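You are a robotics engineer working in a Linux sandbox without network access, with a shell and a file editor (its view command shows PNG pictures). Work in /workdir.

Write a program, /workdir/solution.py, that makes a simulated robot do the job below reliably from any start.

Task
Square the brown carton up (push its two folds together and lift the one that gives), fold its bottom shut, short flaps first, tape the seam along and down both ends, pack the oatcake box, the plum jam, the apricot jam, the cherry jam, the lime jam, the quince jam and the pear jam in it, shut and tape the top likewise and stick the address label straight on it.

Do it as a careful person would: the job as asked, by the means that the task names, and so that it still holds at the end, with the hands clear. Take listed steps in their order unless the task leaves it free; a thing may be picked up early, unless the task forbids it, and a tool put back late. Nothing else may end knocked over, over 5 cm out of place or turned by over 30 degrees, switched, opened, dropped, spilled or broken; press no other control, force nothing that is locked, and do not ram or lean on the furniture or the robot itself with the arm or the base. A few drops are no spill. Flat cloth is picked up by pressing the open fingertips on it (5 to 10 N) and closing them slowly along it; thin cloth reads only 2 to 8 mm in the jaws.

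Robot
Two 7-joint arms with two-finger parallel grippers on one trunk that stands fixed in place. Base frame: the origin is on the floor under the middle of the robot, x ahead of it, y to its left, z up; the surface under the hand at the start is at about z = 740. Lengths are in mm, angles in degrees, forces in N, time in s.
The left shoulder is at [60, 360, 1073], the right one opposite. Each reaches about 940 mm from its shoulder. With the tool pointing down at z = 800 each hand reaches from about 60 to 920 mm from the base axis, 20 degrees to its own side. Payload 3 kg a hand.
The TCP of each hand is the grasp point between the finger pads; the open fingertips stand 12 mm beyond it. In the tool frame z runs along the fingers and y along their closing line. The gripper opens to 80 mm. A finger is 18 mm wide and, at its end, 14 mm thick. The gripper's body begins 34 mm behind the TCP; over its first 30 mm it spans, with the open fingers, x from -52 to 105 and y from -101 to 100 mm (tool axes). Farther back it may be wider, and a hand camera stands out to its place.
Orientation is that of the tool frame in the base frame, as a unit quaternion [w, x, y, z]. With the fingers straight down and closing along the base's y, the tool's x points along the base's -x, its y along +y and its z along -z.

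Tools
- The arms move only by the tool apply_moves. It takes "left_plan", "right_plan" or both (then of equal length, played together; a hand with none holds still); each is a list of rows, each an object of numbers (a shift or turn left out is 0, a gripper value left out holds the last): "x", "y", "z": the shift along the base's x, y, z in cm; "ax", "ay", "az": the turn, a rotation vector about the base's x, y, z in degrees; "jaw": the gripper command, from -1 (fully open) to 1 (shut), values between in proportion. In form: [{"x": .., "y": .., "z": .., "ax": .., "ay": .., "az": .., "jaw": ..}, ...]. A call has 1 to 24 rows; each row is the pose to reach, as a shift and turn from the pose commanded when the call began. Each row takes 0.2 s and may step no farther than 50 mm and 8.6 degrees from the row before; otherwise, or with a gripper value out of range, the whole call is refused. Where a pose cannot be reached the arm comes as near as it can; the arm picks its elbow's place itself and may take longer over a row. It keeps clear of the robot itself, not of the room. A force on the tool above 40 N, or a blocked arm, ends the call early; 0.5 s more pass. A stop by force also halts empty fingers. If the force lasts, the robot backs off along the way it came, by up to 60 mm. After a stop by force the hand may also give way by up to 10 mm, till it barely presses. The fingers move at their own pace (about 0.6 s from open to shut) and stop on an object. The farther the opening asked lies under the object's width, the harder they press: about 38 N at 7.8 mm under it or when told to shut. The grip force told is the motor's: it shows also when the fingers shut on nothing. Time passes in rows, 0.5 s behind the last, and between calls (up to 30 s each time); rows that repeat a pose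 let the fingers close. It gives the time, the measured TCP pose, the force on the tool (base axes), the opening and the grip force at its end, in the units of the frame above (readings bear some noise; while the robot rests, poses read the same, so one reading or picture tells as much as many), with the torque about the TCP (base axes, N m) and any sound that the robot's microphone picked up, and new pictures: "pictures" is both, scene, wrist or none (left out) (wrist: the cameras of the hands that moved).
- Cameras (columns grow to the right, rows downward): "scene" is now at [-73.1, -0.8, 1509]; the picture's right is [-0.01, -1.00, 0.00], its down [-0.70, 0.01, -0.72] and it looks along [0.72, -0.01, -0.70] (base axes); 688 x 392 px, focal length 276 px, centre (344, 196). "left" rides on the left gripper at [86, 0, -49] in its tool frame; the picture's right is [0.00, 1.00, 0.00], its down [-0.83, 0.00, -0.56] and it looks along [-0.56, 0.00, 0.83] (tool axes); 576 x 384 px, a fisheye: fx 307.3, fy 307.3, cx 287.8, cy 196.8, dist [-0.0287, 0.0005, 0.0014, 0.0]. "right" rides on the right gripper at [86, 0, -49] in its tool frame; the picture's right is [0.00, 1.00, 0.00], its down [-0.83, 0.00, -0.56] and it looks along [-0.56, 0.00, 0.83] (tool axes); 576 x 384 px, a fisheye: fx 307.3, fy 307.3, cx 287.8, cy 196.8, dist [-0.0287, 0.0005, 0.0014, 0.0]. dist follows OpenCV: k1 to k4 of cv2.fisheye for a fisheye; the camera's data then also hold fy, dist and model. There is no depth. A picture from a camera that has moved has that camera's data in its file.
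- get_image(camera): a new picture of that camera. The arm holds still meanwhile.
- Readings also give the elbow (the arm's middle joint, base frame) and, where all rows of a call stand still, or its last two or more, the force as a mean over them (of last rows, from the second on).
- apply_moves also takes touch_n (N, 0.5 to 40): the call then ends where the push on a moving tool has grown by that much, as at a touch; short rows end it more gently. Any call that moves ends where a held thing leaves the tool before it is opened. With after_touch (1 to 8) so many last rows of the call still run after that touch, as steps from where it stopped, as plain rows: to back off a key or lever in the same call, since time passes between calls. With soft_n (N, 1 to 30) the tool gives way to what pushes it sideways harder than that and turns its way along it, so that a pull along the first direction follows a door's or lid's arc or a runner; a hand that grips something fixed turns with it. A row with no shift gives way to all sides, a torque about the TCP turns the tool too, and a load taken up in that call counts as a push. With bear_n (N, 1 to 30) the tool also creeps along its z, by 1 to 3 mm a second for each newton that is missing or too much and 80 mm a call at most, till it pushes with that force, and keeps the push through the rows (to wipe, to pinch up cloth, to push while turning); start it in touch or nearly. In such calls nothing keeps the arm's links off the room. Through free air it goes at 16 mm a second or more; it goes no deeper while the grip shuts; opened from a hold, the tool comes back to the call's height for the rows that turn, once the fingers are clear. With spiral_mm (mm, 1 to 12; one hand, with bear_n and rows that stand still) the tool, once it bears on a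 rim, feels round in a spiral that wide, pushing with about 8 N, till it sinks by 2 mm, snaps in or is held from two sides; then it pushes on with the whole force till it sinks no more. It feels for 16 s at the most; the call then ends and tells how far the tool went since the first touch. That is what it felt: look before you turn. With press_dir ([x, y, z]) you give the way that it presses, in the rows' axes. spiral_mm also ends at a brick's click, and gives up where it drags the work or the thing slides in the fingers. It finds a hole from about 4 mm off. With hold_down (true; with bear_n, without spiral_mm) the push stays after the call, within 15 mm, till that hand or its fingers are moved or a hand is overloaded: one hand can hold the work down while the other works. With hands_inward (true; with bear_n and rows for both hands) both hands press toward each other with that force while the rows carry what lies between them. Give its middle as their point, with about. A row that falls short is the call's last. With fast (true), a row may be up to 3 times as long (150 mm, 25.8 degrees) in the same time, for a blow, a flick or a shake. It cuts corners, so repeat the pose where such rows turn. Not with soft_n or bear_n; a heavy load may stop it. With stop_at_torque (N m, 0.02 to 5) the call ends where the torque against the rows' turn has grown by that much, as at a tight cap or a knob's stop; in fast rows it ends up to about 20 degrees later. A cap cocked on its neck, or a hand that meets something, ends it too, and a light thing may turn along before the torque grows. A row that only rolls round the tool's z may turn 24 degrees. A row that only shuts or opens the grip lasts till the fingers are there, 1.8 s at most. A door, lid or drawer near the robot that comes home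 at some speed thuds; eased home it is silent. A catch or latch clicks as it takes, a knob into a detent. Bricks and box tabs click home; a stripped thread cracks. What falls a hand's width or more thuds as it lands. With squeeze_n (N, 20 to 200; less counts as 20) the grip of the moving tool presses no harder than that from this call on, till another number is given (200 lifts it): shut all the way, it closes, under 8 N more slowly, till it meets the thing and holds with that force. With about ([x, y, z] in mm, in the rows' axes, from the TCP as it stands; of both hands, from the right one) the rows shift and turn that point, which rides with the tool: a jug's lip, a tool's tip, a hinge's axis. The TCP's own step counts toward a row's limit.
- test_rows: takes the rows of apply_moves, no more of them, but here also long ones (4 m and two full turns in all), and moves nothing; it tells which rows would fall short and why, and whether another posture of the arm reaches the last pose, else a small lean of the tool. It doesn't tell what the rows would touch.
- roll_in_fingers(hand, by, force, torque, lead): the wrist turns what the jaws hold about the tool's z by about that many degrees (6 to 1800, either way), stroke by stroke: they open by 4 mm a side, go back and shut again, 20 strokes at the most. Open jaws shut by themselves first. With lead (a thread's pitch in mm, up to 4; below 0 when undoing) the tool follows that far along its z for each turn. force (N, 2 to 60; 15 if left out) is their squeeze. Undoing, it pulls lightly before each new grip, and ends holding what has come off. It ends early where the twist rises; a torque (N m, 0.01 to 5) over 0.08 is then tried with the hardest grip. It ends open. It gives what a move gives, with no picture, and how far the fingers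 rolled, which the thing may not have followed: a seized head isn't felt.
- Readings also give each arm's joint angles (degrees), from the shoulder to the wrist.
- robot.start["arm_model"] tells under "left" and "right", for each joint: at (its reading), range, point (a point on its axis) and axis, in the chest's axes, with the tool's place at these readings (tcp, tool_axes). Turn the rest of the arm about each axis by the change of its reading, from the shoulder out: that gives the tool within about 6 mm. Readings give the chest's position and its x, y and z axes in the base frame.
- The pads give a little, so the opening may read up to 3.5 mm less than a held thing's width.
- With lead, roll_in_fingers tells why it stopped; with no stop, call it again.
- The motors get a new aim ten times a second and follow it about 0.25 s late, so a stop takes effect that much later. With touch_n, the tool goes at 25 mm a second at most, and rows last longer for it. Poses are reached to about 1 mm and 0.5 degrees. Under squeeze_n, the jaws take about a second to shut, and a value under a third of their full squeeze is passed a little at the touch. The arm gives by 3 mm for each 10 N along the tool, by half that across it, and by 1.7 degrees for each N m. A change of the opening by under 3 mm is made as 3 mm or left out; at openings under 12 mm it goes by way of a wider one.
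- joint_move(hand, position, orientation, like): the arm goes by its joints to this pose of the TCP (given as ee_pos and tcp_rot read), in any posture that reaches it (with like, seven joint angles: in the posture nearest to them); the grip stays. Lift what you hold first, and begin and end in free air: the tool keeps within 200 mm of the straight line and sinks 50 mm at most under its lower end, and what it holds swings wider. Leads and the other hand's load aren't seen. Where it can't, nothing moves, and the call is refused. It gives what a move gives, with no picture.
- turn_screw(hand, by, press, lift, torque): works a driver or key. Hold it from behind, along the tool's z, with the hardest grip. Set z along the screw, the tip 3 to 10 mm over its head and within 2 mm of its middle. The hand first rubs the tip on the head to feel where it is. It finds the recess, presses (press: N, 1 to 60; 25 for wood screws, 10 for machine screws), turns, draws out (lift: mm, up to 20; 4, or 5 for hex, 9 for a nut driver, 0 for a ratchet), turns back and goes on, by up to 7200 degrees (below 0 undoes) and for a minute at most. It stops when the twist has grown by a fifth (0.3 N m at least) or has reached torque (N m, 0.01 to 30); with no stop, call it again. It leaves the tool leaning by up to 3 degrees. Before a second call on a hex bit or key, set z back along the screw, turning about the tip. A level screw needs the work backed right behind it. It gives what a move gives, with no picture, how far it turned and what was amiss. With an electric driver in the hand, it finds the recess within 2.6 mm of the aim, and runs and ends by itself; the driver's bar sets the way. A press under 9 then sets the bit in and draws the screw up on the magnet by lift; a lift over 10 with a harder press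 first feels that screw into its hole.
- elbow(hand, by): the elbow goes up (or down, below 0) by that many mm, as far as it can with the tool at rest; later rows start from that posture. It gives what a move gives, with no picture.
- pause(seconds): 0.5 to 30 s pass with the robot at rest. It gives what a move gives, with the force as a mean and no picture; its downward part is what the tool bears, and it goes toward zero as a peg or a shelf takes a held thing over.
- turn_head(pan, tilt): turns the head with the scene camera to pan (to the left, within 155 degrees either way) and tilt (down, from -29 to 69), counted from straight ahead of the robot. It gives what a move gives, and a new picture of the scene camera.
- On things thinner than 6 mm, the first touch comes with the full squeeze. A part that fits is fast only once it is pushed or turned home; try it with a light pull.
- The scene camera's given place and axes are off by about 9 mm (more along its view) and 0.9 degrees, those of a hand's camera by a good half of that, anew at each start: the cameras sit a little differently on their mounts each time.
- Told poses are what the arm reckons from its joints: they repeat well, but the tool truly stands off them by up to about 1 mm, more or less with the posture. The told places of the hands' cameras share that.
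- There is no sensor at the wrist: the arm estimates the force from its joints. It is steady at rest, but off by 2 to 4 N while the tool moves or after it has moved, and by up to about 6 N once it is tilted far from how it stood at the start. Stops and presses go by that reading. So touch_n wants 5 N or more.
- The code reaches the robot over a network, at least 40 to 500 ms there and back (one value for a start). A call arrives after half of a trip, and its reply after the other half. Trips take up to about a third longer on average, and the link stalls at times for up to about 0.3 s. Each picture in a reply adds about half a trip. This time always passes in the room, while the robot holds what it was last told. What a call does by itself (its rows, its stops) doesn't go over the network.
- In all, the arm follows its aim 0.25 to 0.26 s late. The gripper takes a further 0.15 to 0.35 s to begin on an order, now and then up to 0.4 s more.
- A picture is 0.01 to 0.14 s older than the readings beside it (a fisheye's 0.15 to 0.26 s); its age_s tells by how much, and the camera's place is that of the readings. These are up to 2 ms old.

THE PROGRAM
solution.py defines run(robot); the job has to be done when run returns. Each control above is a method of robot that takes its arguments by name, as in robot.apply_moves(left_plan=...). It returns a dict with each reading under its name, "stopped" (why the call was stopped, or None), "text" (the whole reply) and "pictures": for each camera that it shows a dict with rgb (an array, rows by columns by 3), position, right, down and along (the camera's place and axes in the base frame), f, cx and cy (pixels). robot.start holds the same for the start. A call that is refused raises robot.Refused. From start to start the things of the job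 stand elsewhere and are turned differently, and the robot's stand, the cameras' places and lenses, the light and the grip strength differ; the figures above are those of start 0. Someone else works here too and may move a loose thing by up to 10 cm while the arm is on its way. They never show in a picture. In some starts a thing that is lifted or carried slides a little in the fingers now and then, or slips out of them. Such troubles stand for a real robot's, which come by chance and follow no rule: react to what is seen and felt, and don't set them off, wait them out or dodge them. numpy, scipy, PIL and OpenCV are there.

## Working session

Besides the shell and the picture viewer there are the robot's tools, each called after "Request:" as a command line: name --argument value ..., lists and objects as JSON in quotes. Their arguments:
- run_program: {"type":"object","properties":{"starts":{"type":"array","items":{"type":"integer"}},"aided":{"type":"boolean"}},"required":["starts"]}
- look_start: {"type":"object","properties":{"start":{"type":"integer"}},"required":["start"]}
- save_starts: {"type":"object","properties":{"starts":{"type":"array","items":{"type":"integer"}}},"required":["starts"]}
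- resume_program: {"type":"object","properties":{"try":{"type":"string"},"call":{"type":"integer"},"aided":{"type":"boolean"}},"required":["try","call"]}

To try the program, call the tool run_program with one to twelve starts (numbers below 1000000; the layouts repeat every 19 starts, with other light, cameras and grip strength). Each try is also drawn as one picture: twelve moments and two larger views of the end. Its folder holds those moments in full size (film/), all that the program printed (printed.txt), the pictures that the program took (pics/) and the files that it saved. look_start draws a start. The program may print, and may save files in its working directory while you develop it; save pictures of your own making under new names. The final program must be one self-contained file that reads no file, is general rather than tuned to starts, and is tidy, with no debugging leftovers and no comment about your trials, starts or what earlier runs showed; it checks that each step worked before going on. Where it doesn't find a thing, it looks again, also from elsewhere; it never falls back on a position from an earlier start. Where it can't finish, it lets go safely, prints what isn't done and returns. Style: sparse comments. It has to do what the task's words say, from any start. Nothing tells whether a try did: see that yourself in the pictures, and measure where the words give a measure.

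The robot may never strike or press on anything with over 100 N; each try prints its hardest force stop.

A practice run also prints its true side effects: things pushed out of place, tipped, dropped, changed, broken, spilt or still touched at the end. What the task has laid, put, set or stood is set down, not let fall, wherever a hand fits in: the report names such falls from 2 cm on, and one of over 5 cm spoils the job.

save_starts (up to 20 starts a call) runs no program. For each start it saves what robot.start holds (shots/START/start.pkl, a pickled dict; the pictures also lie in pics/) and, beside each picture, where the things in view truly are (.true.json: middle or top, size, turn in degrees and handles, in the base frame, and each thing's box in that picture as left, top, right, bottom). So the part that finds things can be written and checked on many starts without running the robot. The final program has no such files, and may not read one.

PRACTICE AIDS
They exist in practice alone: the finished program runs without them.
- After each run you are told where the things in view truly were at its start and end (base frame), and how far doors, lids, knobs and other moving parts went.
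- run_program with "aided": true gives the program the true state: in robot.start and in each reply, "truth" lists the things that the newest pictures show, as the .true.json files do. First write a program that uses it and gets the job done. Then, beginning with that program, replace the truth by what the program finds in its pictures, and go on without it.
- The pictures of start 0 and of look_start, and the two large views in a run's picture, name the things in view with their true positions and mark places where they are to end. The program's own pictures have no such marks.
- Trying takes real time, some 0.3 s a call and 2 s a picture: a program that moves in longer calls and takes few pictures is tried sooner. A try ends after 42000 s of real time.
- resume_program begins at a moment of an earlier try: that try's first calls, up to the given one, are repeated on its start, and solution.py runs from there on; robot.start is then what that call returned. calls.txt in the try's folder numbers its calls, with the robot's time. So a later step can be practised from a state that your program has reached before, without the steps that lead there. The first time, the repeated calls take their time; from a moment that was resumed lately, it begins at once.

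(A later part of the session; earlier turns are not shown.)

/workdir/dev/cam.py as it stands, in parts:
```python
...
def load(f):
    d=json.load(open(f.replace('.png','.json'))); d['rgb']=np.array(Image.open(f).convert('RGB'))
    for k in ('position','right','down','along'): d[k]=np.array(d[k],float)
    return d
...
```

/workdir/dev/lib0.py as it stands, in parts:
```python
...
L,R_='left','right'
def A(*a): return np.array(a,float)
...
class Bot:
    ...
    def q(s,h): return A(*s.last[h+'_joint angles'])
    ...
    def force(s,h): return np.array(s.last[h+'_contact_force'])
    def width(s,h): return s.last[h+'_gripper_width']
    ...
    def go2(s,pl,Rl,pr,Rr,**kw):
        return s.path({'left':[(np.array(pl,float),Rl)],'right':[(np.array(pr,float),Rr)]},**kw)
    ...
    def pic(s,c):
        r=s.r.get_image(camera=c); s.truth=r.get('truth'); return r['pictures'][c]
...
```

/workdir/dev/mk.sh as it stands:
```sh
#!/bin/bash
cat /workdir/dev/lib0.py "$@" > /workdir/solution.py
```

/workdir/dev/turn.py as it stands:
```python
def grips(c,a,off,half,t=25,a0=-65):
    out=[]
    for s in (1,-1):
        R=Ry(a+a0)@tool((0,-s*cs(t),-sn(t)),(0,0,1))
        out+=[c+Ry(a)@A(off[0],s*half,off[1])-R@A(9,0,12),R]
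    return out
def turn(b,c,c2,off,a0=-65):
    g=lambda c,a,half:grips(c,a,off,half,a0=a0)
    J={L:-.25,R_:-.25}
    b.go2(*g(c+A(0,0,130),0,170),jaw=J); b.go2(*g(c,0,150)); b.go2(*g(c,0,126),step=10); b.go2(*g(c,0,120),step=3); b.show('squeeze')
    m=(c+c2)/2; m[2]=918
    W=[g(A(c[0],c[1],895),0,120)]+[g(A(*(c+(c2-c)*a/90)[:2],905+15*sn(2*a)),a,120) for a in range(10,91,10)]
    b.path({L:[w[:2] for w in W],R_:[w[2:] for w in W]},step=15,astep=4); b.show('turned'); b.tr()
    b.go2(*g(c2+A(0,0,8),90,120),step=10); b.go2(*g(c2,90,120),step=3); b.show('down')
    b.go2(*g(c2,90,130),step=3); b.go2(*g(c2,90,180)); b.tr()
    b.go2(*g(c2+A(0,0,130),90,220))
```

Request:
resume_program --try "013_start0" --call 96 --aided true

```text
start 0: the program ran to its end; ended at 160 s after 19 calls; force stops 0; side effects: parcel right is still touched; parcel left is still touched; picture: runs/016_start0/film.png
truly, at the start (base frame, mm): oatcake box middle [719.0, 250.0, 770.0], turned 57.0 degrees; brown carton inside top [675.0, 70.0, 828.0], turned -90.0 degrees; plum jam middle [765.0, 368.0, 772.0], turned 77.0 degrees; apricot jam middle [563.0, 234.0, 772.0], turned 22.0 degrees; cherry jam middle [625.0, 432.0, 772.0], turned -41.0 degrees; lime jam middle [599.0, -341.0, 772.0], turned 100.0 degrees; quince jam middle [593.0, -466.0, 772.0], turned -20.0 degrees; pear jam middle [690.0, -287.0, 772.0], turned -75.0 degrees; address label middle [845.0, 295.0, 815.0], turned -90.0 degrees; brown carton back bottom flap middle [626.0, -100.0, 752.0], turned to 0.0 degrees (shut 90.0, open 0.0); brown carton back wall middle [720.0, -100.0, 752.0], turned to 178.0 degrees (shut 90.0, open 0.0); brown carton back top flap middle [814.0, -100.0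, 752.0], turned to 0.0 degrees (shut 90.0, open 0.0); blue tape gun middle [834.0, -371.0, 769.0], turned 10.0 degrees; brown carton left bottom flap middle [630.0, 105.0, 749.0], turned to 0.0 degrees (shut 90.0, open 0.0); brown carton left wall middle [720.0, 105.0, 749.0], turned to 2.0 degrees (shut 90.0, open 0.0); brown carton front bottom flap middle [626.0, 70.0, 742.0], turned to 0.0 degrees (shut 90.0, open 0.0)
truly, at the end (base frame, mm): brown carton middle [703.0, -47.0, 773.0], turned -96.0 degrees; oatcake box middle [730.0, 480.0, 770.0], turned 90.0 degrees; plum jam middle [765.0, 368.0, 772.0], turned 77.0 degrees; apricot jam middle [570.0, 350.0, 772.0], turned -69.0 degrees; cherry jam middle [625.0, 432.0, 772.0], turned -41.0 degrees; lime jam middle [599.0, -341.0, 772.0], turned 100.0 degrees; quince jam middle [593.0, -466.0, 772.0], turned -20.0 degrees; pear jam middle [660.0, -519.0, 772.0], turned 15.0 degrees; address label middle [845.0, 295.0, 815.0], turned -90.0 degrees; brown carton left wall middle [718.0, 81.0, 890.0], turned to 113.0 degrees (shut 90.0, open 0.0); brown carton left top flap middle [807.0, 72.0, 889.0], turned to 0.0 degrees (shut 90.0, open 0.0); brown carton left bottom flap middle [628.0, 90.0, 892.0], turned to 0.0 degrees (shut 90.0, open 0.0); brown carton right wall middle [693.0, -153.0, 829.0], turned to 113.0 degrees (shut 90.0, open 0.0); brown carton right top flap middle [782.0, -162.0, 827.0], turned to 0.6 degrees (shut 90.0, open 0.0); brown carton back wall middle [708.0, -25.0, 945.0], turned to 67.0 degrees (shut 90.0, open 0.0); brown carton back top flap middle [801.0, -34.0, 944.0], turned to 0.2 degrees (shut 90.0, open 0.0)
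truly, parts that move: brown carton back bottom flap turns from 90 (shut) to 0 (open) degrees: 0 at the start, 0 to 0.1 on the way, 0.1 at the end; brown carton back wall turns from 90 (shut) to 0 (open) degrees: 178 at the start, 65.5 to 178 on the way, 67 at the end; brown carton back top flap turns from 90 (shut) to 0 (open) degrees: 0 at the start, 0 to 0.2 on the way, 0.2 at the end; brown carton left bottom flap turns from 90 (shut) to 0 (open) degrees: 0 at the start, 0 to 0 on the way, 0 at the end; brown carton left wall turns from 90 (shut) to 0 (open) degrees: 2 at the start, 2 to 114.5 on the way, 113 at the end; brown carton front bottom flap turns from 90 (shut) to 0 (open) degrees: 0 at the start, 0 to 0 on the way, 0 at the end; brown carton right wall turns from 90 (shut) to 0 (open) degrees: 90.4 at the start, 90.1 to 114.5 on the way, 113 at the end; brown carton right bottom flap turns from 90 (shut) to 0 (open) degrees: -0.1 at the start, -0.1 to -0.1 on the way, -0.1 at the end
sq [709.3 111.  852.6] [ 2.7 14.2 -0.3] [-0.58, 0.21, -0.52] [ 708.8 -165.4  852.4] [  0.8 -14.   -0.6] [0.15, 0.35, 0.14] [('r', [716, -149, 829], 90.4, [0.01, 0.0]), ('l', [718, 95, 829], 90.4, [0.01, 0.0])]
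850 [709.1 110.9 871.9] [ 4.6 14.2 -3. ] [-0.53, 0.0, -0.64] [ 708.7 -165.7  872.4] [  1.  -14.7  -3.2] [0.12, 0.25, -0.19] [('r', [716, -149, 849], 90.3, [0.01, 0.0]), ('l', [718, 94, 848], 90.3, [0.01, 0.0])]
875 [709.7 111.  897.2] [ 5.3 14.6 -3. ] [-0.56, 0.03, -0.84] [ 708.9 -165.8  896.8] [  0.2 -14.5  -2.9] [0.12, 0.4, 0.03] [('r', [716, -149, 873], 90.5, [0.01, 0.0]), ('l', [719, 94, 873], 90.5, [0.01, 0.0])]
905 [709.1 110.7 927.2] [ 2.9 14.4 -3.8] [-0.7, 0.06, -0.36] [ 708.8 -166.1  927.3] [ -0.5 -13.9  -2.7] [0.03, 0.17, -0.15] [('r', [716, -150, 904], 90.3, [0.01, 0.0]), ('l', [718, 94, 903], 90.3, [0.01, 0.0])]
4 [711.8 111.  928. ] [ 2.5 12.6 -2.4] [-0.69, 0.34, -0.14] [ 710.6 -165.8  927.8] [ -1.  -14.   -2.9] [0.16, 0.05, -0.08] [('r', [717, -149, 905], 90.1, [0.01, 0.07]), ('l', [719, 94, 904], 90.1, [0.01, 0.07])]
8 [712.8 111.2 928.6] [ 2.5 12.9 -3.6] [-0.51, 0.04, -0.36] [ 712.3 -165.4  928.2] [ -1.  -13.8  -2.8] [0.19, 0.07, -0.13] [('r', [717, -149, 904], 90.4, [0.01, 0.14]), ('l', [718, 95, 904], 90.4, [0.01, 0.14])]
12 [714.2 111.3 928.3] [ 2.3 14.6 -3.5] [-0.51, -0.01, -0.54] [ 713.7 -165.4  928.1] [  0.8 -13.8  -2.8] [-0.03, 0.16, 0.2] [('r', [716, -149, 903], 90.3, [0.01, 0.21]), ('l', [718, 95, 903], 90.3, [0.01, 0.21])]
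20 [716.6 101.8 930. ] [ 2.2  1.4 -2. ] [-0.59, 0.2, -0.29] [ 715.8 -155.8  929.1] [-0.5 -1.6 -1.6] [-0.03, -0.07, -0.06] [('l', [717, 83, 909], 114.0, [0.11, 0.01]), ('r', [690, -146, 829], 114.0, [0.11, 0.01])]
30 [721.7 103.5 929.3] [ 3.4  2.6 -3.8] [-0.42, 0.28, -0.44] [ 720.5 -157.8  928.9] [ 0.4 -3.5 -2.7] [0.04, 0.19, 0.11] [('l', [718, 81, 890], 113.0, [0.1, 0.02]), ('r', [693, -153, 829], 113.0, [0.1, 0.02])]
```

```bash
cd /workdir; cat > dev/e1.py <<'EOF'
def st(b,tag):
    b.pic('scene'); T={t['name'][13:]:t for t in b.truth if 'wall' in t['name']}
    print(tag,b.force(L),b.force(R_),b.q(R_),b.width(R_),[(k[0],[int(v) for v in t['centre']],t['now'],t['axis'][1:]) for k,t in T.items()][:2])
def run(robot):
    b=Bot(robot)
    c=A(715,-27,828.5); g=lambda c,a,half:grips(c,a,(-10,25),half)
    b.go2(*g(c,0,126),step=5); H=114.5
    b.go2(*g(c,0,H),step=3)
    b.go2(*g(A(c[0],c[1],905),0,H),step=8); st(b,0)
    b.last=robot.pause(seconds=15); st(b,'wait')
    for a in (10,12,14,16,18,20,22):
        b.go2(*g(A(c[0],c[1],905),a,H),astep=1); st(b,a)
        if a==12: b.pic(R_)
EOF
dev/mk.sh dev/turn.py dev/e1.py
```

```text
(no output)
```

Request:
resume_program --try "013_start0" --call 96 --aided true

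```text
start 0: the program ran to its end; ended at 177 s after 21 calls; force stops 0; side effects: parcel right is still touched; parcel left is still touched; picture: runs/017_start0/film.png
truly, at the start (base frame, mm): oatcake box middle [719.0, 250.0, 770.0], turned 57.0 degrees; brown carton inside top [675.0, 70.0, 828.0], turned -90.0 degrees; plum jam middle [765.0, 368.0, 772.0], turned 77.0 degrees; apricot jam middle [563.0, 234.0, 772.0], turned 22.0 degrees; cherry jam middle [625.0, 432.0, 772.0], turned -41.0 degrees; lime jam middle [599.0, -341.0, 772.0], turned 100.0 degrees; quince jam middle [593.0, -466.0, 772.0], turned -20.0 degrees; pear jam middle [690.0, -287.0, 772.0], turned -75.0 degrees; address label middle [845.0, 295.0, 815.0], turned -90.0 degrees; brown carton back bottom flap middle [626.0, -100.0, 752.0], turned to 0.0 degrees (shut 90.0, open 0.0); brown carton back wall middle [720.0, -100.0, 752.0], turned to 178.0 degrees (shut 90.0, open 0.0); brown carton back top flap middle [814.0, -100.0, 752.0], turned to 0.0 degrees (shut 90.0, open 0.0); blue tape gun middle [834.0, -371.0, 769.0], turned 10.0 degrees; brown carton left bottom flap middle [630.0, 105.0, 749.0], turned to 0.0 degrees (shut 90.0, open 0.0); brown carton left wall middle [720.0, 105.0, 749.0], turned to 2.0 degrees (shut 90.0, open 0.0); brown carton front bottom flap middle [626.0, 70.0, 742.0], turned to 0.0 degrees (shut 90.0, open 0.0)
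truly, at the end (base frame, mm): brown carton middle [700.0, -41.0, 777.0], turned -95.0 degrees; oatcake box middle [730.0, 480.0, 770.0], turned 90.0 degrees; plum jam middle [765.0, 368.0, 772.0], turned 77.0 degrees; apricot jam middle [570.0, 350.0, 772.0], turned -69.0 degrees; cherry jam middle [625.0, 432.0, 772.0], turned -41.0 degrees; lime jam middle [599.0, -341.0, 772.0], turned 100.0 degrees; quince jam middle [593.0, -466.0, 772.0], turned -20.0 degrees; pear jam middle [660.0, -519.0, 772.0], turned 15.0 degrees; address label middle [845.0, 295.0, 815.0], turned -90.0 degrees; brown carton left wall middle [712.0, 83.0, 898.0], turned to 112.9 degrees (shut 90.0, open 0.0); brown carton left top flap middle [802.0, 75.0, 898.0], turned to 0.0 degrees (shut 90.0, open 0.0); brown carton left bottom flap middle [623.0, 92.0, 898.0], turned to 0.0 degrees (shut 90.0, open 0.0); brown carton right wall middle [690.0, -149.0, 828.0], turned to 112.9 degrees (shut 90.0, open 0.0); brown carton right top flap middle [780.0, -157.0, 828.0], turned to 0.5 degrees (shut 90.0, open 0.0); brown carton back wall middle [702.0, -24.0, 950.0], turned to 67.1 degrees (shut 90.0, open 0.0); brown carton back top flap middle [795.0, -33.0, 949.0], turned to 0.1 degrees (shut 90.0, open 0.0)
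truly, parts that move: brown carton back bottom flap turns from 90 (shut) to 0 (open) degrees: 0 at the start, 0 to 0.1 on the way, 0.1 at the end; brown carton back wall turns from 90 (shut) to 0 (open) degrees: 178 at the start, 66.1 to 178 on the way, 67.1 at the end; brown carton back top flap turns from 90 (shut) to 0 (open) degrees: 0 at the start, 0 to 0.1 on the way, 0.1 at the end; brown carton left bottom flap turns from 90 (shut) to 0 (open) degrees: 0 at the start, 0 to 0 on the way, 0 at the end; brown carton left wall turns from 90 (shut) to 0 (open) degrees: 2 at the start, 2 to 113.9 on the way, 112.9 at the end; brown carton front bottom flap turns from 90 (shut) to 0 (open) degrees: 0 at the start, 0 to 0 on the way, 0 at the end; brown carton right wall turns from 90 (shut) to 0 (open) degrees: 90.4 at the start, 90.1 to 113.9 on the way, 112.9 at the end; brown carton right bottom flap turns from 90 (shut) to 0 (open) degrees: -0.1 at the start, -0.1 to -0.1 on the way, -0.1 at the end
0 [ 4.2 13.6 -4.5] [  0.3 -13.4  -3.4] [ -4.4  32.1   9.7 112.2 103.8  61.6 -33.4] 51.2 [('r', [717, -150, 903], 90.5, [0.01, 0.0]), ('l', [718, 94, 904], 90.5, [0.01, 0.0])]
wait [ 4.1 13.7 -4.5] [  0.2 -13.3  -3. ] [ -4.4  32.2   9.7 112.1 103.8  61.6 -33.5] 51.2 [('r', [717, -150, 903], 90.5, [0.01, 0.0]), ('l', [718, 94, 904], 90.5, [0.01, 0.0])]
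10 [ 3.9 13.3 -3.5] [ -0.2 -14.5  -2.5] [ -3.5  31.9   9.2 110.4  99.1  59.2 -20.2] 51.2 [('r', [716, -149, 904], 90.3, [0.01, 0.17]), ('l', [719, 95, 904], 90.3, [0.01, 0.17])]
12 [ 3.4 13.3 -3.5] [  0.7 -13.4  -2.2] [ -3.3  31.9   9.1 110.1  98.1  58.9 -17.6] 51.2 [('r', [716, -149, 904], 90.4, [0.01, 0.21]), ('l', [719, 94, 904], 90.4, [0.01, 0.21])]
14 [ 3.7 13.8 -3. ] [  0.8 -13.4  -2.5] [ -3.1  32.1   8.9 109.4  96.8  58.8 -14.7] 51.2 [('r', [717, -149, 904], 90.2, [0.01, 0.24]), ('l', [718, 94, 903], 90.2, [0.01, 0.24])]
16 [ 4.3 14.4 -3.3] [  0.2 -14.1  -2.8] [ -3.   32.2   8.8 109.1  95.9  58.6 -12.1] 51.2 [('r', [716, -149, 904], 90.5, [0.01, 0.28]), ('l', [719, 94, 904], 90.5, [0.01, 0.28])]
18 [ 3.8 14.4 -2.7] [ -0.2 -14.1  -2.4] [ -2.9  32.4   8.6 108.5  94.7  58.6  -9.3] 51.2 [('r', [717, -149, 904], 90.1, [0.01, 0.31]), ('l', [718, 94, 903], 90.1, [0.01, 0.31])]
20 [ 4.7  1.4 -2.6] [ 1.  -2.7 -2.9] [ -2.1  32.6   8.8 107.8  93.7  58.2  -6.7] 51.2 [('l', [718, 83, 909], 113.9, [0.11, 0.06]), ('r', [687, -147, 838], 113.9, [0.11, 0.06])]
22 [ 4.6  2.2 -2.1] [-0.8 -2.3 -2.4] [ -1.9  32.8   8.6 107.3  92.4  58.2  -3.8] 51.2 [('l', [713, 83, 899], 113.1, [0.1, 0.0]), ('r', [690, -148, 828], 113.1, [0.1, 0.0])]
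```

```bash
cd /workdir; ls; ls dev; ls runs; cat dev/lib0.py
```

```text
dev
pics
runs
shots
solution.py
start0
v
cam.py
e1.py
kin.py
last.sh
lib0.py
mk.sh
sheet.py
turn.py
002_start0
003_start0
004_start0
005_start0
006_start0
007_start0
008_start0
009_start0
010_start0
011_start0
012_start0
013_start0
014_start0
015_start0
016_start0
017_start0
import numpy as np, cv2, time, json, os, sys
from scipy.spatial.transform import Rotation as Rot
np.set_printoptions(precision=1,suppress=True,linewidth=200)
HANDS=('left','right')
L,R_='left','right'
def A(*a): return np.array(a,float)
def norm(v): return float(np.linalg.norm(v))
def unit(v): v=np.asarray(v,float); return v/np.linalg.norm(v)
def rot(axis,deg):
    x,y,z=unit(axis); a=np.radians(deg); K=np.array([[0,-z,y],[z,0,-x],[-y,x,0]])
    return np.eye(3)+np.sin(a)*K+(1-np.cos(a))*K@K
def Rx(d): return rot((1,0,0),d)
def Ry(d): return rot((0,1,0),d)
def Rz(d): return rot((0,0,1),d)
def cs(d): return np.cos(np.radians(d))
def sn(d): return np.sin(np.radians(d))
DOWN=np.diag([-1.,1,-1])
def q2R(q): return Rot.from_quat([q[1],q[2],q[3],q[0]]).as_matrix()
def R2q(R): x,y,z,w=Rot.from_matrix(R).as_quat(); return [float(w),float(x),float(y),float(z)]
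def rv(R): return np.degrees(Rot.from_matrix(R).as_rotvec())
def tool(z,x):
    z=unit(z); x=np.asarray(x,float); x=unit(x-z*(x@z)); return np.c_[x,np.cross(z,x),z]
class Arm:
    def __init__(s,m,chest):
        s.at=A(*m['at']); s.lo,s.hi=np.array(m['range']).T; s.pt=np.array(m['point'])+chest
        s.ax=np.array([unit(a) for a in m['axis']]); s.tcp=A(*m['tcp'])+chest; s.R=Rot.from_matrix(np.array(m['tool_axes']).T).as_matrix()
    def fk(s,q):
        R=np.eye(3); t=np.zeros(3); P=[];X=[]
        for i in range(7):
            P.append(R@s.pt[i]+t); X.append(R@s.ax[i]); Q=rot(s.ax[i],q[i]-s.at[i])
            t=t+R@(s.pt[i]-Q@s.pt[i]); R=R@Q
        return R@s.tcp+t,R@s.R,np.array(P),np.array(X)
    def ik(s,p,R,q0,it=60,pull=0.03,margin=2):
        q=np.array(q0,float); mid=(s.lo+s.hi)/2; half=(s.hi-s.lo)/2
        for k in range(it):
            a,B,P,X=s.fk(q); e=np.r_[p-a,np.radians(rv(R@B.T))*300]
            if norm(e)<.3 and k>it/3: break
            J=np.r_[np.cross(X,a-P).T,X.T*300]*np.pi/180
            u=(q-mid)/half; g=-u**7*half*pull*(k<it*.6)
            free=np.ones(7)
            for _ in range(2):
                Jf=J*free; Ji=Jf.T@np.linalg.inv(Jf@Jf.T+.05*np.eye(6)); d=Ji@e+(g-Ji@(Jf@g))*free
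                bad=((q+d>s.hi-margin)&(q>=s.hi-margin-1e-6))|((q+d<s.lo+margin)&(q<=s.lo+margin+1e-6))
                if not bad.any(): break
                free[bad]=0
            d*=min(1,15/max(1e-9,abs(d).max())); q=np.clip(q+d,s.lo+margin,s.hi-margin)
        a,B,_,_=s.fk(q)
        return q,norm(np.r_[p-a,np.radians(rv(R@B.T))*300])
    def slack(s,q): return float(np.minimum(q-s.lo,s.hi-q).min())
class Bot:
    def __init__(s,robot):
        s.r=robot; s.last=robot.start; s.cmd={}; s.sync()
        if 'arm_model' in robot.start: s.arm={h:Arm(robot.start['arm_model'][h],A(*robot.start['chest position'])) for h in HANDS}
    def meas(s,h): return np.array(s.last[h+'_ee_pos']),q2R(s.last[h+'_tcp_rot'])
    def q(s,h): return A(*s.last[h+'_joint angles'])
    def sync(s,hs=HANDS):
        for h in hs: s.cmd[h]=s.meas(h)
    def force(s,h): return np.array(s.last[h+'_contact_force'])
    def width(s,h): return s.last[h+'_gripper_width']
    def notes(s):
        return ' / '.join(l for l in s.last['text'].split('\n') if not l.startswith(('time_s','left_','right_','chest','head','truth','stops so far')) and 'joints allow' not in l)[:400]
    def path(s,paths,step=40,astep=7,jaw={},hold=0,**kw):
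        cur={h:s.cmd[h] for h in paths}; rows={h:[] for h in paths}
        for i in range(len(next(iter(paths.values())))):
            n=1
            for h in paths:
                p,R=paths[h][i][:2]
                n=max(n,int(np.ceil(norm(p-cur[h][0])/step)),int(np.ceil(norm(rv(R@cur[h][1].T))/astep)))
            for h in paths:
                p,R=paths[h][i][:2]; p0,R0=cur[h]; w=rv(R@R0.T)
                for k in range(1,n+1):
                    rows[h].append((p0+(p-p0)*k/n,Rot.from_rotvec(np.radians(w)*k/n).as_matrix()@R0))
                cur[h]=(np.array(p,float),R)
        for h in paths: rows[h]+=[rows[h][-1]]*hold
        N=len(next(iter(rows.values()))); i=0
        while i<N:
            m=min(N-i,20); args={}
            for h in paths:
                p0,R0=s.cmd[h]; Ls=[]
                for p,R in rows[h][i:i+m]:
                    d=(p-p0)/10; w=rv(R@R0.T)
                    row=dict(x=d[0],y=d[1],z=d[2],ax=w[0],ay=w[1],az=w[2])
                    if h in jaw: row['jaw']=jaw[h]
                    Ls.append({k:float(v) for k,v in row.items()})
                args[h+'_plan']=Ls
            k2=dict(kw)
            if i+m<N: k2.pop('pictures',None)
            s.last=s.r.apply_moves(**args,**k2)
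            nt=s.notes()
            if nt.strip(' /') and not nt.endswith('as far along as the tool got'): print('  note:',nt)
            if s.last['stopped']:
                s.sync(paths); return False
            for h in paths:
                s.cmd[h]=rows[h][i+m-1]
                e=s.meas(h)[0]-s.cmd[h][0]; a=norm(rv(s.meas(h)[1]@s.cmd[h][1].T))
                if 'bear_n' in kw or 'soft_n' in kw: s.sync([h])
                elif norm(e)>4+.7*norm(s.force(h)) or a>2+2*norm(s.last[h+'_wrist_torque']): print('  off',h,e,round(a,1),s.q(h)); s.sync([h])
            i+=m
        return True
    def go(s,h,p,R=None,jaw=None,**kw):
        return s.path({h:[(np.array(p,float),s.cmd[h][1] if R is None else R)]},jaw={} if jaw is None else {h:jaw},**kw)
    def by(s,h,d,**kw): return s.go(h,s.cmd[h][0]+A(*d),**kw)
    def go2(s,pl,Rl,pr,Rr,**kw):
        return s.path({'left':[(np.array(pl,float),Rl)],'right':[(np.array(pr,float),Rr)]},**kw)
    def jm(s,h,p,R,like=None):
        s.last=s.r.joint_move(hand=h,position=[float(v) for v in p],orientation=R2q(R),**({} if like is None else {'like':[float(v) for v in like]})); s.sync([h])
    def jaw(s,h,j,n=1,**kw):
        s.last=s.r.apply_moves(**{k+'_plan':[{'jaw':j}]*n for k in ([h] if isinstance(h,str) else h)},**kw)
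    def pic(s,c):
        r=s.r.get_image(camera=c); s.truth=r.get('truth'); return r['pictures'][c]
    def show(s,tag=''):
        L=s.last
        print(tag,'t',L['time_s'],*[f"| {h[0]} {A(*L[h+'_ee_pos'])} F{A(*L[h+'_contact_force'])} w{L[h+'_gripper_width']}" for h in HANDS])
    def tr(s,*keys,cam='scene'):
        s.pic(cam); out=[]
        for t in s.truth or []:
            n=t['name'].replace('brown carton','C')
            if any(k in n for k in keys) or not keys and n[0]=='C':
                if 'now' in t: out.append(''.join(w[0] if w!='back' else 'k' for w in n.split()[1:])+f"={t['now']:.1f}")
                elif 'centre' in t: out.append(f"{n} {[int(v) for v in t['centre']]} y{t['yaw']:.0f} t{t['tilt']}")
        print('   T:',' '.join(sorted(out)))
CAM=A(86,0,-49); CAMR=np.array([[0,1,0],[-.8275,0,-.5614],[-.5614,0,.8275]]).T
def campose(pos,target,down):
    z=unit(A(*target)-A(*pos)); d=A(*down); d=unit(d-z*(d@z)); r=np.cross(d,z)
    R=np.c_[r,d,z]@CAMR.T
    R=Rot.from_matrix(R).as_matrix()
    return A(*pos)-R@CAM,R
```

```bash
cd /workdir; cat dev/turn.py; cat dev/e1.py; cat dev/mk.sh dev/last.sh dev/sheet.py dev/cam.py dev/kin.py
```

```text
def grips(c,a,off,half,t=25,a0=-65):
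    out=[]
    for s in (1,-1):
        R=Ry(a+a0)@tool((0,-s*cs(t),-sn(t)),(0,0,1))
        out+=[c+Ry(a)@A(off[0],s*half,off[1])-R@A(9,0,12),R]
    return out
def turn(b,c,c2,off,a0=-65):
    g=lambda c,a,half:grips(c,a,off,half,a0=a0)
    J={L:-.25,R_:-.25}
    b.go2(*g(c+A(0,0,130),0,170),jaw=J); b.go2(*g(c,0,150)); b.go2(*g(c,0,126),step=10); b.go2(*g(c,0,120),step=3); b.show('squeeze')
    m=(c+c2)/2; m[2]=918
    W=[g(A(c[0],c[1],895),0,120)]+[g(A(*(c+(c2-c)*a/90)[:2],905+15*sn(2*a)),a,120) for a in range(10,91,10)]
    b.path({L:[w[:2] for w in W],R_:[w[2:] for w in W]},step=15,astep=4); b.show('turned'); b.tr()
    b.go2(*g(c2+A(0,0,8),90,120),step=10); b.go2(*g(c2,90,120),step=3); b.show('down')
    b.go2(*g(c2,90,130),step=3); b.go2(*g(c2,90,180)); b.tr()
    b.go2(*g(c2+A(0,0,130),90,220))
def st(b,tag):
    b.pic('scene'); T={t['name'][13:]:t for t in b.truth if 'wall' in t['name']}
    print(tag,b.force(L),b.force(R_),b.q(R_),b.width(R_),[(k[0],[int(v) for v in t['centre']],t['now'],t['axis'][1:]) for k,t in T.items()][:2])
def run(robot):
    b=Bot(robot)
    c=A(715,-27,828.5); g=lambda c,a,half:grips(c,a,(-10,25),half)
    b.go2(*g(c,0,126),step=5); H=114.5
    b.go2(*g(c,0,H),step=3)
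    b.go2(*g(A(c[0],c[1],905),0,H),step=8); st(b,0)
    b.last=robot.pause(seconds=15); st(b,'wait')
    for a in (10,12,14,16,18,20,22):
        b.go2(*g(A(c[0],c[1],905),a,H),astep=1); st(b,a)
        if a==12: b.pic(R_)
#!/bin/bash
cat /workdir/dev/lib0.py "$@" > /workdir/solution.py
#!/bin/bash
ls -d /workdir/runs/* | tail -1
import sys
from PIL import Image,ImageDraw
# sheet.py cols scale files...
cols=int(sys.argv[1]); sc=float(sys.argv[2]); ims=[]
for f in sys.argv[3:]:
    f,*c=f.split('@'); a=Image.open(f).convert('RGB')
    if c: a=a.crop(tuple(map(int,c[0].split(','))))
    a=a.resize((int(a.width*sc),int(a.height*sc)),Image.LANCZOS); ImageDraw.Draw(a).text((3,3),f.split('/')[-1],fill=(255,255,0)); ims.append(a)
w=max(a.width for a in ims);h=max(a.height for a in ims)
W=Image.new('RGB',(w*min(cols,len(ims)),h*((len(ims)+cols-1)//cols)))
for i,a in enumerate(ims): W.paste(a,((i%cols)*w,(i//cols)*h))
W.save('/workdir/v/a.png')
import numpy as np, cv2, json
from PIL import Image
def load(f):
    d=json.load(open(f.replace('.png','.json'))); d['rgb']=np.array(Image.open(f).convert('RGB'))
    for k in ('position','right','down','along'): d[k]=np.array(d[k],float)
    return d
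def proj(c,P):
    Q=(np.asarray(P,float)-c['position'])@np.c_[c['right'],c['down'],c['along']]
    if c.get('model')=='fisheye':
        r=np.hypot(Q[...,0],Q[...,1])+1e-9; t=np.arctan2(r,Q[...,2]); k=c['dist']
        s=t*(1+k[0]*t**2+k[1]*t**4+k[2]*t**6+k[3]*t**8)/r
    else: s=1/np.maximum(Q[...,2],1e-6)
    return np.stack([c['cx']+c['f']*s*Q[...,0],c['cy']+c.get('fy',c['f'])*s*Q[...,1]],-1)
def ray(c,uv):
    uv=np.asarray(uv,float); x=(uv[...,0]-c['cx'])/c['f']; y=(uv[...,1]-c['cy'])/c.get('fy',c['f']); z=np.ones_like(x)
    if c.get('model')=='fisheye':
        d=np.hypot(x,y)+1e-9; t=d.copy(); k=c['dist']
        for _ in range(8): t=d/(1+k[0]*t**2+k[1]*t**4+k[2]*t**6+k[3]*t**8)
        x,y,z=x*np.sin(t)/d,y*np.sin(t)/d,np.cos(t)
    v=np.stack([x,y,z],-1)@np.array([c['right'],c['down'],c['along']]); return v/np.linalg.norm(v,axis=-1,keepdims=True)
def onz(c,uv,z):
    v=ray(c,uv); return c['position']+v*((z-c['position'][2])/v[...,2])[...,None]
def ortho(c,o,u,v,w,h,s=1,grid=0):
    a,b=np.meshgrid(np.arange(int(w*s))/s,np.arange(int(h*s))/s)
    P=np.array(o,float)+a[...,None]*np.array(u,float)+b[...,None]*np.array(v,float)
    m=proj(c,P).astype(np.float32); im=cv2.remap(c['rgb'],m[...,0],m[...,1],cv2.INTER_CUBIC)
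    if grid:
        iu=int(np.argmax(np.abs(u))); iv=int(np.argmax(np.abs(v)))
        for k in range(0,int(w),grid):
            im[:,int(k*s)]=im[:,int(k*s)]//2+100; cv2.putText(im,str(int(o[iu]+k*u[iu])),(int(k*s)+1,10),0,.35,(255,255,0))
        for k in range(0,int(h),grid):
            im[int(k*s)]=im[int(k*s)]//2+100; cv2.putText(im,str(int(o[iv]+k*v[iv])),(0,int(k*s)+10),0,.35,(255,255,0))
    return im
def save(im,f='/workdir/v/a.png'): Image.fromarray(im).save(f)
def gam(im,g=.6): return (255*(im/255.)**g).astype(np.uint8)
from lib0 import *
import pickle
S=pickle.load(open('/workdir/shots/0/start.pkl','rb'))
ARM={h:Arm(S['arm_model'][h],A(*S['chest position'])) for h in HANDS}
Q0={h:A(*S[h+'_joint angles']) for h in HANDS}
def follow(h,q,poses,verbose=True,**k):
    a=ARM[h]; p0,R0=a.fk(q)[:2]; worst=0
    for p,R in poses:
        w=rv(R@R0.T); n=int(max(norm(p-p0)/40,norm(w)/8))+1; e=0
        for i in range(1,n+1):
            q,e1=a.ik(p0+(p-p0)*i/n,Rot.from_rotvec(np.radians(w)*i/n).as_matrix()@R0,q,it=12,**k); e=max(e,e1)
        P=a.fk(q)[2]; worst=max(worst,e)
        if verbose: print(h[0],q.round(),'err %.0f slack %.0f'%(e,a.slack(q)),'elbow',P[3].round(),'wrist',P[5].round())
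        p0,R0=p,R
    return q,worst
```

View /workdir/start0/pics/000_scene.png

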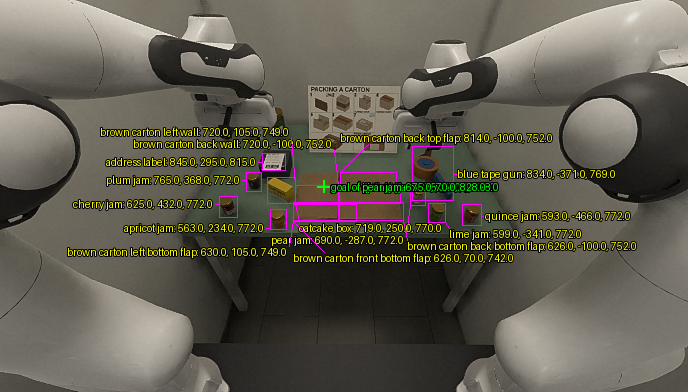

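```bash
cd /workdir; python3 -c "
import json
d=json.load(open('shots/0/pics/000_scene.true.json'))
for t in (d if isinstance(d,list) else d.get('things',d)): print(t)
" | cut -c1-330; cat runs/017_start0/printed.txt | cut -c1-300; ls runs/017_start0 runs/017_start0/pics runs/017_start0/film
```

```text
{'name': 'oatcake box', 'centre': [719.0, 250.0, 770.0], 'size': [100.0, 40.0, 60.0], 'yaw': 57.0, 'tilt': 0, 'foot_top_z': [740.0, 800.0], 'box': [267, 177, 295, 203]}
{'name': 'brown carton inside', 'top': [675.0, 70.0, 828.0], 'size': [228.0, 158.0], 'yaw': -90.0}
{'name': 'plum jam', 'centre': [765.0, 368.0, 772.0], 'size': [50.0, 50.0, 64.0], 'yaw': 77.0, 'tilt': 0, 'foot_top_z': [740.0, 804.0], 'box': [246, 172, 261, 191]}
{'name': 'apricot jam', 'centre': [563.0, 234.0, 772.0], 'size': [50.0, 50.0, 64.0], 'yaw': 22.0, 'tilt': 0, 'foot_top_z': [740.0, 804.0], 'box': [270, 209, 286, 229]}
{'name': 'cherry jam', 'centre': [625.0, 432.0, 772.0], 'size': [50.0, 50.0, 64.0], 'yaw': -41.0, 'tilt': 0, 'foot_top_z': [740.0, 804.0], 'box': [219, 196, 237, 217]}
{'name': 'lime jam', 'centre': [599.0, -341.0, 772.0], 'size': [50.0, 50.0, 64.0], 'yaw': 100.0, 'tilt': 0, 'foot_top_z': [740.0, 804.0], 'box': [428, 203, 445, 222]}
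{'name': 'quince jam', 'centre': [593.0, -466.0, 772.0], 'size': [50.0, 50.0, 64.0], 'yaw': -20.0, 'tilt': 0, 'foot_top_z': [740.0, 804.0], 'box': [462, 204, 481, 225]}
{'name': 'pear jam', 'centre': [690.0, -287.0, 772.0], 'size': [50.0, 50.0, 64.0], 'yaw': -75.0, 'tilt': 0, 'foot_top_z': [740.0, 804.0], 'box': [410, 186, 425, 205]}
{'name': 'address label', 'centre': [845.0, 295.0, 815.0], 'size': [76.0, 114.0, 0.0], 'yaw': -90.0, 'tilt': 0, 'foot_top_z': [814.0, 816.0], 'box': [262, 153, 285, 170]}
{'name': 'brown carton back bottom flap', 'centre': [626.0, -100.0, 752.0], 'handles': [[591.0, -139.0, 752.0]], 'moves': 'turns', 'axis': [0.0, -1.0, 0.0], 'pivot': [669.0, -100.0, 752.0], 'now': 0.0, 'shut_open': [90.0, 0.0], 'box': [339, 202, 403, 220]}
{'name': 'brown carton back wall', 'centre': [720.0, -100.0, 752.0], 'moves': 'turns', 'axis': [-1.0, 0.0, 0.0], 'pivot': [720.0, -220.0, 750.0], 'now': 178.0, 'shut_open': [90.0, 0.0], 'box': [338, 185, 400, 203]}
{'name': 'brown carton back top flap', 'centre': [814.0, -100.0, 752.0], 'handles': [[849.0, -100.0, 752.0]], 'moves': 'turns', 'axis': [0.0, 1.0, 0.0], 'pivot': [771.0, -100.0, 752.0], 'now': 0.0, 'shut_open': [90.0, 0.0], 'box': [340, 172, 396, 185]}
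{'name': 'blue tape gun', 'centre': [834.0, -371.0, 769.0], 'size': [307.0, 125.0, 58.0], 'yaw': 10.0, 'tilt': 0, 'foot_top_z': [740.0, 798.0], 'handles': [[745.0, -404.0, 769.0]], 'box': [412, 146, 453, 200]}
{'name': 'brown carton left bottom flap', 'centre': [630.0, 105.0, 749.0], 'handles': [[595.0, 78.0, 750.0]], 'moves': 'turns', 'axis': [0.0, -1.0, 0.03], 'pivot': [673.0, 105.0, 749.0], 'now': 0.0, 'shut_open': [90.0, 0.0], 'box': [293, 202, 338, 220]}
{'name': 'brown carton left wall', 'centre': [720.0, 105.0, 749.0], 'moves': 'turns', 'axis': [-1.0, 0.0, 0.0], 'pivot': [720.0, 20.0, 750.0], 'now': 2.0, 'shut_open': [90.0, 0.0], 'box': [295, 185, 339, 203]}
{'name': 'brown carton front bottom flap', 'centre': [626.0, 70.0, 742.0], 'handles': [[591.0, 109.0, 742.0]], 'moves': 'turns', 'axis': [0.0, 1.0, 0.0], 'pivot': [669.0, 70.0, 742.0], 'now': 0.0, 'shut_open': [90.0, 0.0], 'box': [293, 204, 356, 221]}
0 [ 4.2 13.6 -4.5] [  0.3 -13.4  -3.4] [ -4.4  32.1   9.7 112.2 103.8  61.6 -33.4] 51.2 [('r', [717, -150, 903], 90.5, [0.01, 0.0]), ('l', [718, 94, 904], 90.5, [0.01, 0.0])]
wait [ 4.1 13.7 -4.5] [  0.2 -13.3  -3. ] [ -4.4  32.2   9.7 112.1 103.8  61.6 -33.5] 51.2 [('r', [717, -150, 903], 90.5, [0.01, 0.0]), ('l', [718, 94, 904], 90.5, [0.01, 0.0])]
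10 [ 3.9 13.3 -3.5] [ -0.2 -14.5  -2.5] [ -3.5  31.9   9.2 110.4  99.1  59.2 -20.2] 51.2 [('r', [716, -149, 904], 90.3, [0.01, 0.17]), ('l', [719, 95, 904], 90.3, [0.01, 0.17])]
12 [ 3.4 13.3 -3.5] [  0.7 -13.4  -2.2] [ -3.3  31.9   9.1 110.1  98.1  58.9 -17.6] 51.2 [('r', [716, -149, 904], 90.4, [0.01, 0.21]), ('l', [719, 94, 904], 90.4, [0.01, 0.21])]
14 [ 3.7 13.8 -3. ] [  0.8 -13.4  -2.5] [ -3.1  32.1   8.9 109.4  96.8  58.8 -14.7] 51.2 [('r', [717, -149, 904], 90.2, [0.01, 0.24]), ('l', [718, 94, 903], 90.2, [0.01, 0.24])]
16 [ 4.3 14.4 -3.3] [  0.2 -14.1  -2.8] [ -3.   32.2   8.8 109.1  95.9  58.6 -12.1] 51.2 [('r', [716, -149, 904], 90.5, [0.01, 0.28]), ('l', [719, 94, 904], 90.5, [0.01, 0.28])]
18 [ 3.8 14.4 -2.7] [ -0.2 -14.1  -2.4] [ -2.9  32.4   8.6 108.5  94.7  58.6  -9.3] 51.2 [('r', [717, -149, 904], 90.1, [0.01, 0.31]), ('l', [718, 94, 903], 90.1, [0.01, 0.31])]
20 [ 4.7  1.4 -2.6] [ 1.  -2.7 -2.9] [ -2.1  32.6   8.8 107.8  93.7  58.2  -6.7] 51.2 [('l', [718, 83, 909], 113.9, [0.11, 0.06]), ('r', [687, -147, 838], 113.9, [0.11, 0.06])]
22 [ 4.6  2.2 -2.1] [-0.8 -2.3 -2.4] [ -1.9  32.8   8.6 107.3  92.4  58.2  -3.8] 51.2 [('l', [713, 83, 899], 113.1, [0.1, 0.0]), ('r', [690, -148, 828], 113.1, [0.1, 0.0])]
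runs/017_start0:
calls.txt
film
film.png
pics
printed.txt
solution.py

runs/017_start0/film:
00_143s.png
01_149s.png
02_165s.png
03_165s.png
04_168s.png
05_170s.png
06_171s.png
07_173s.png
08_174s.png
09_175s.png
10_177s.png
11_177s.png

runs/017_start0/pics:
130_scene.json
130_scene.png
133_scene.json
133_scene.png
135_scene.json
135_scene.png
137_scene.json
137_scene.png
138_right.json
138_right.png
140_scene.json
140_scene.png
142_scene.json
142_scene.png
144_scene.json
144_scene.png
146_scene.json
146_scene.png
148_scene.json
148_scene.png
```

```bash
cd /workdir; cat > dev/e1.py <<'E'
def st(b,tag):
    b.pic('scene'); T={t['name'][13:]:t for t in b.truth if 'wall' in t['name']}
    print(tag,b.force(L),b.force(R_),[(k[0],[int(v) for v in t['centre']],t['now'],t['axis'][1:]) for k,t in T.items()][:2])
def run(robot):
    b=Bot(robot)
    c=A(715,-27,828.5); g=lambda c,a,half:grips(c,a,(-10,25),half)
    b.go2(*g(c,0,126),step=5); H=114.5
    b.go2(*g(c,0,H),step=3)
    b.go2(*g(A(c[0],c[1],905),0,H),step=8); st(b,0)
    for dx in (-30,-60,-100,0):
        b.go2(*g(A(c[0]+dx,c[1],905),0,H),step=8); st(b,dx)
    for a in (-10,-20,-30,0,18,19,20):
        b.go2(*g(A(c[0],c[1],915),a,H),astep=2); st(b,a)
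E
dev/mk.sh dev/turn.py dev/e1.py; python3 dev/sheet.py 2 1 runs/017_start0/pics/138_right.png runs/017_start0/film/06_171s.png
```

```text
(no output)
```

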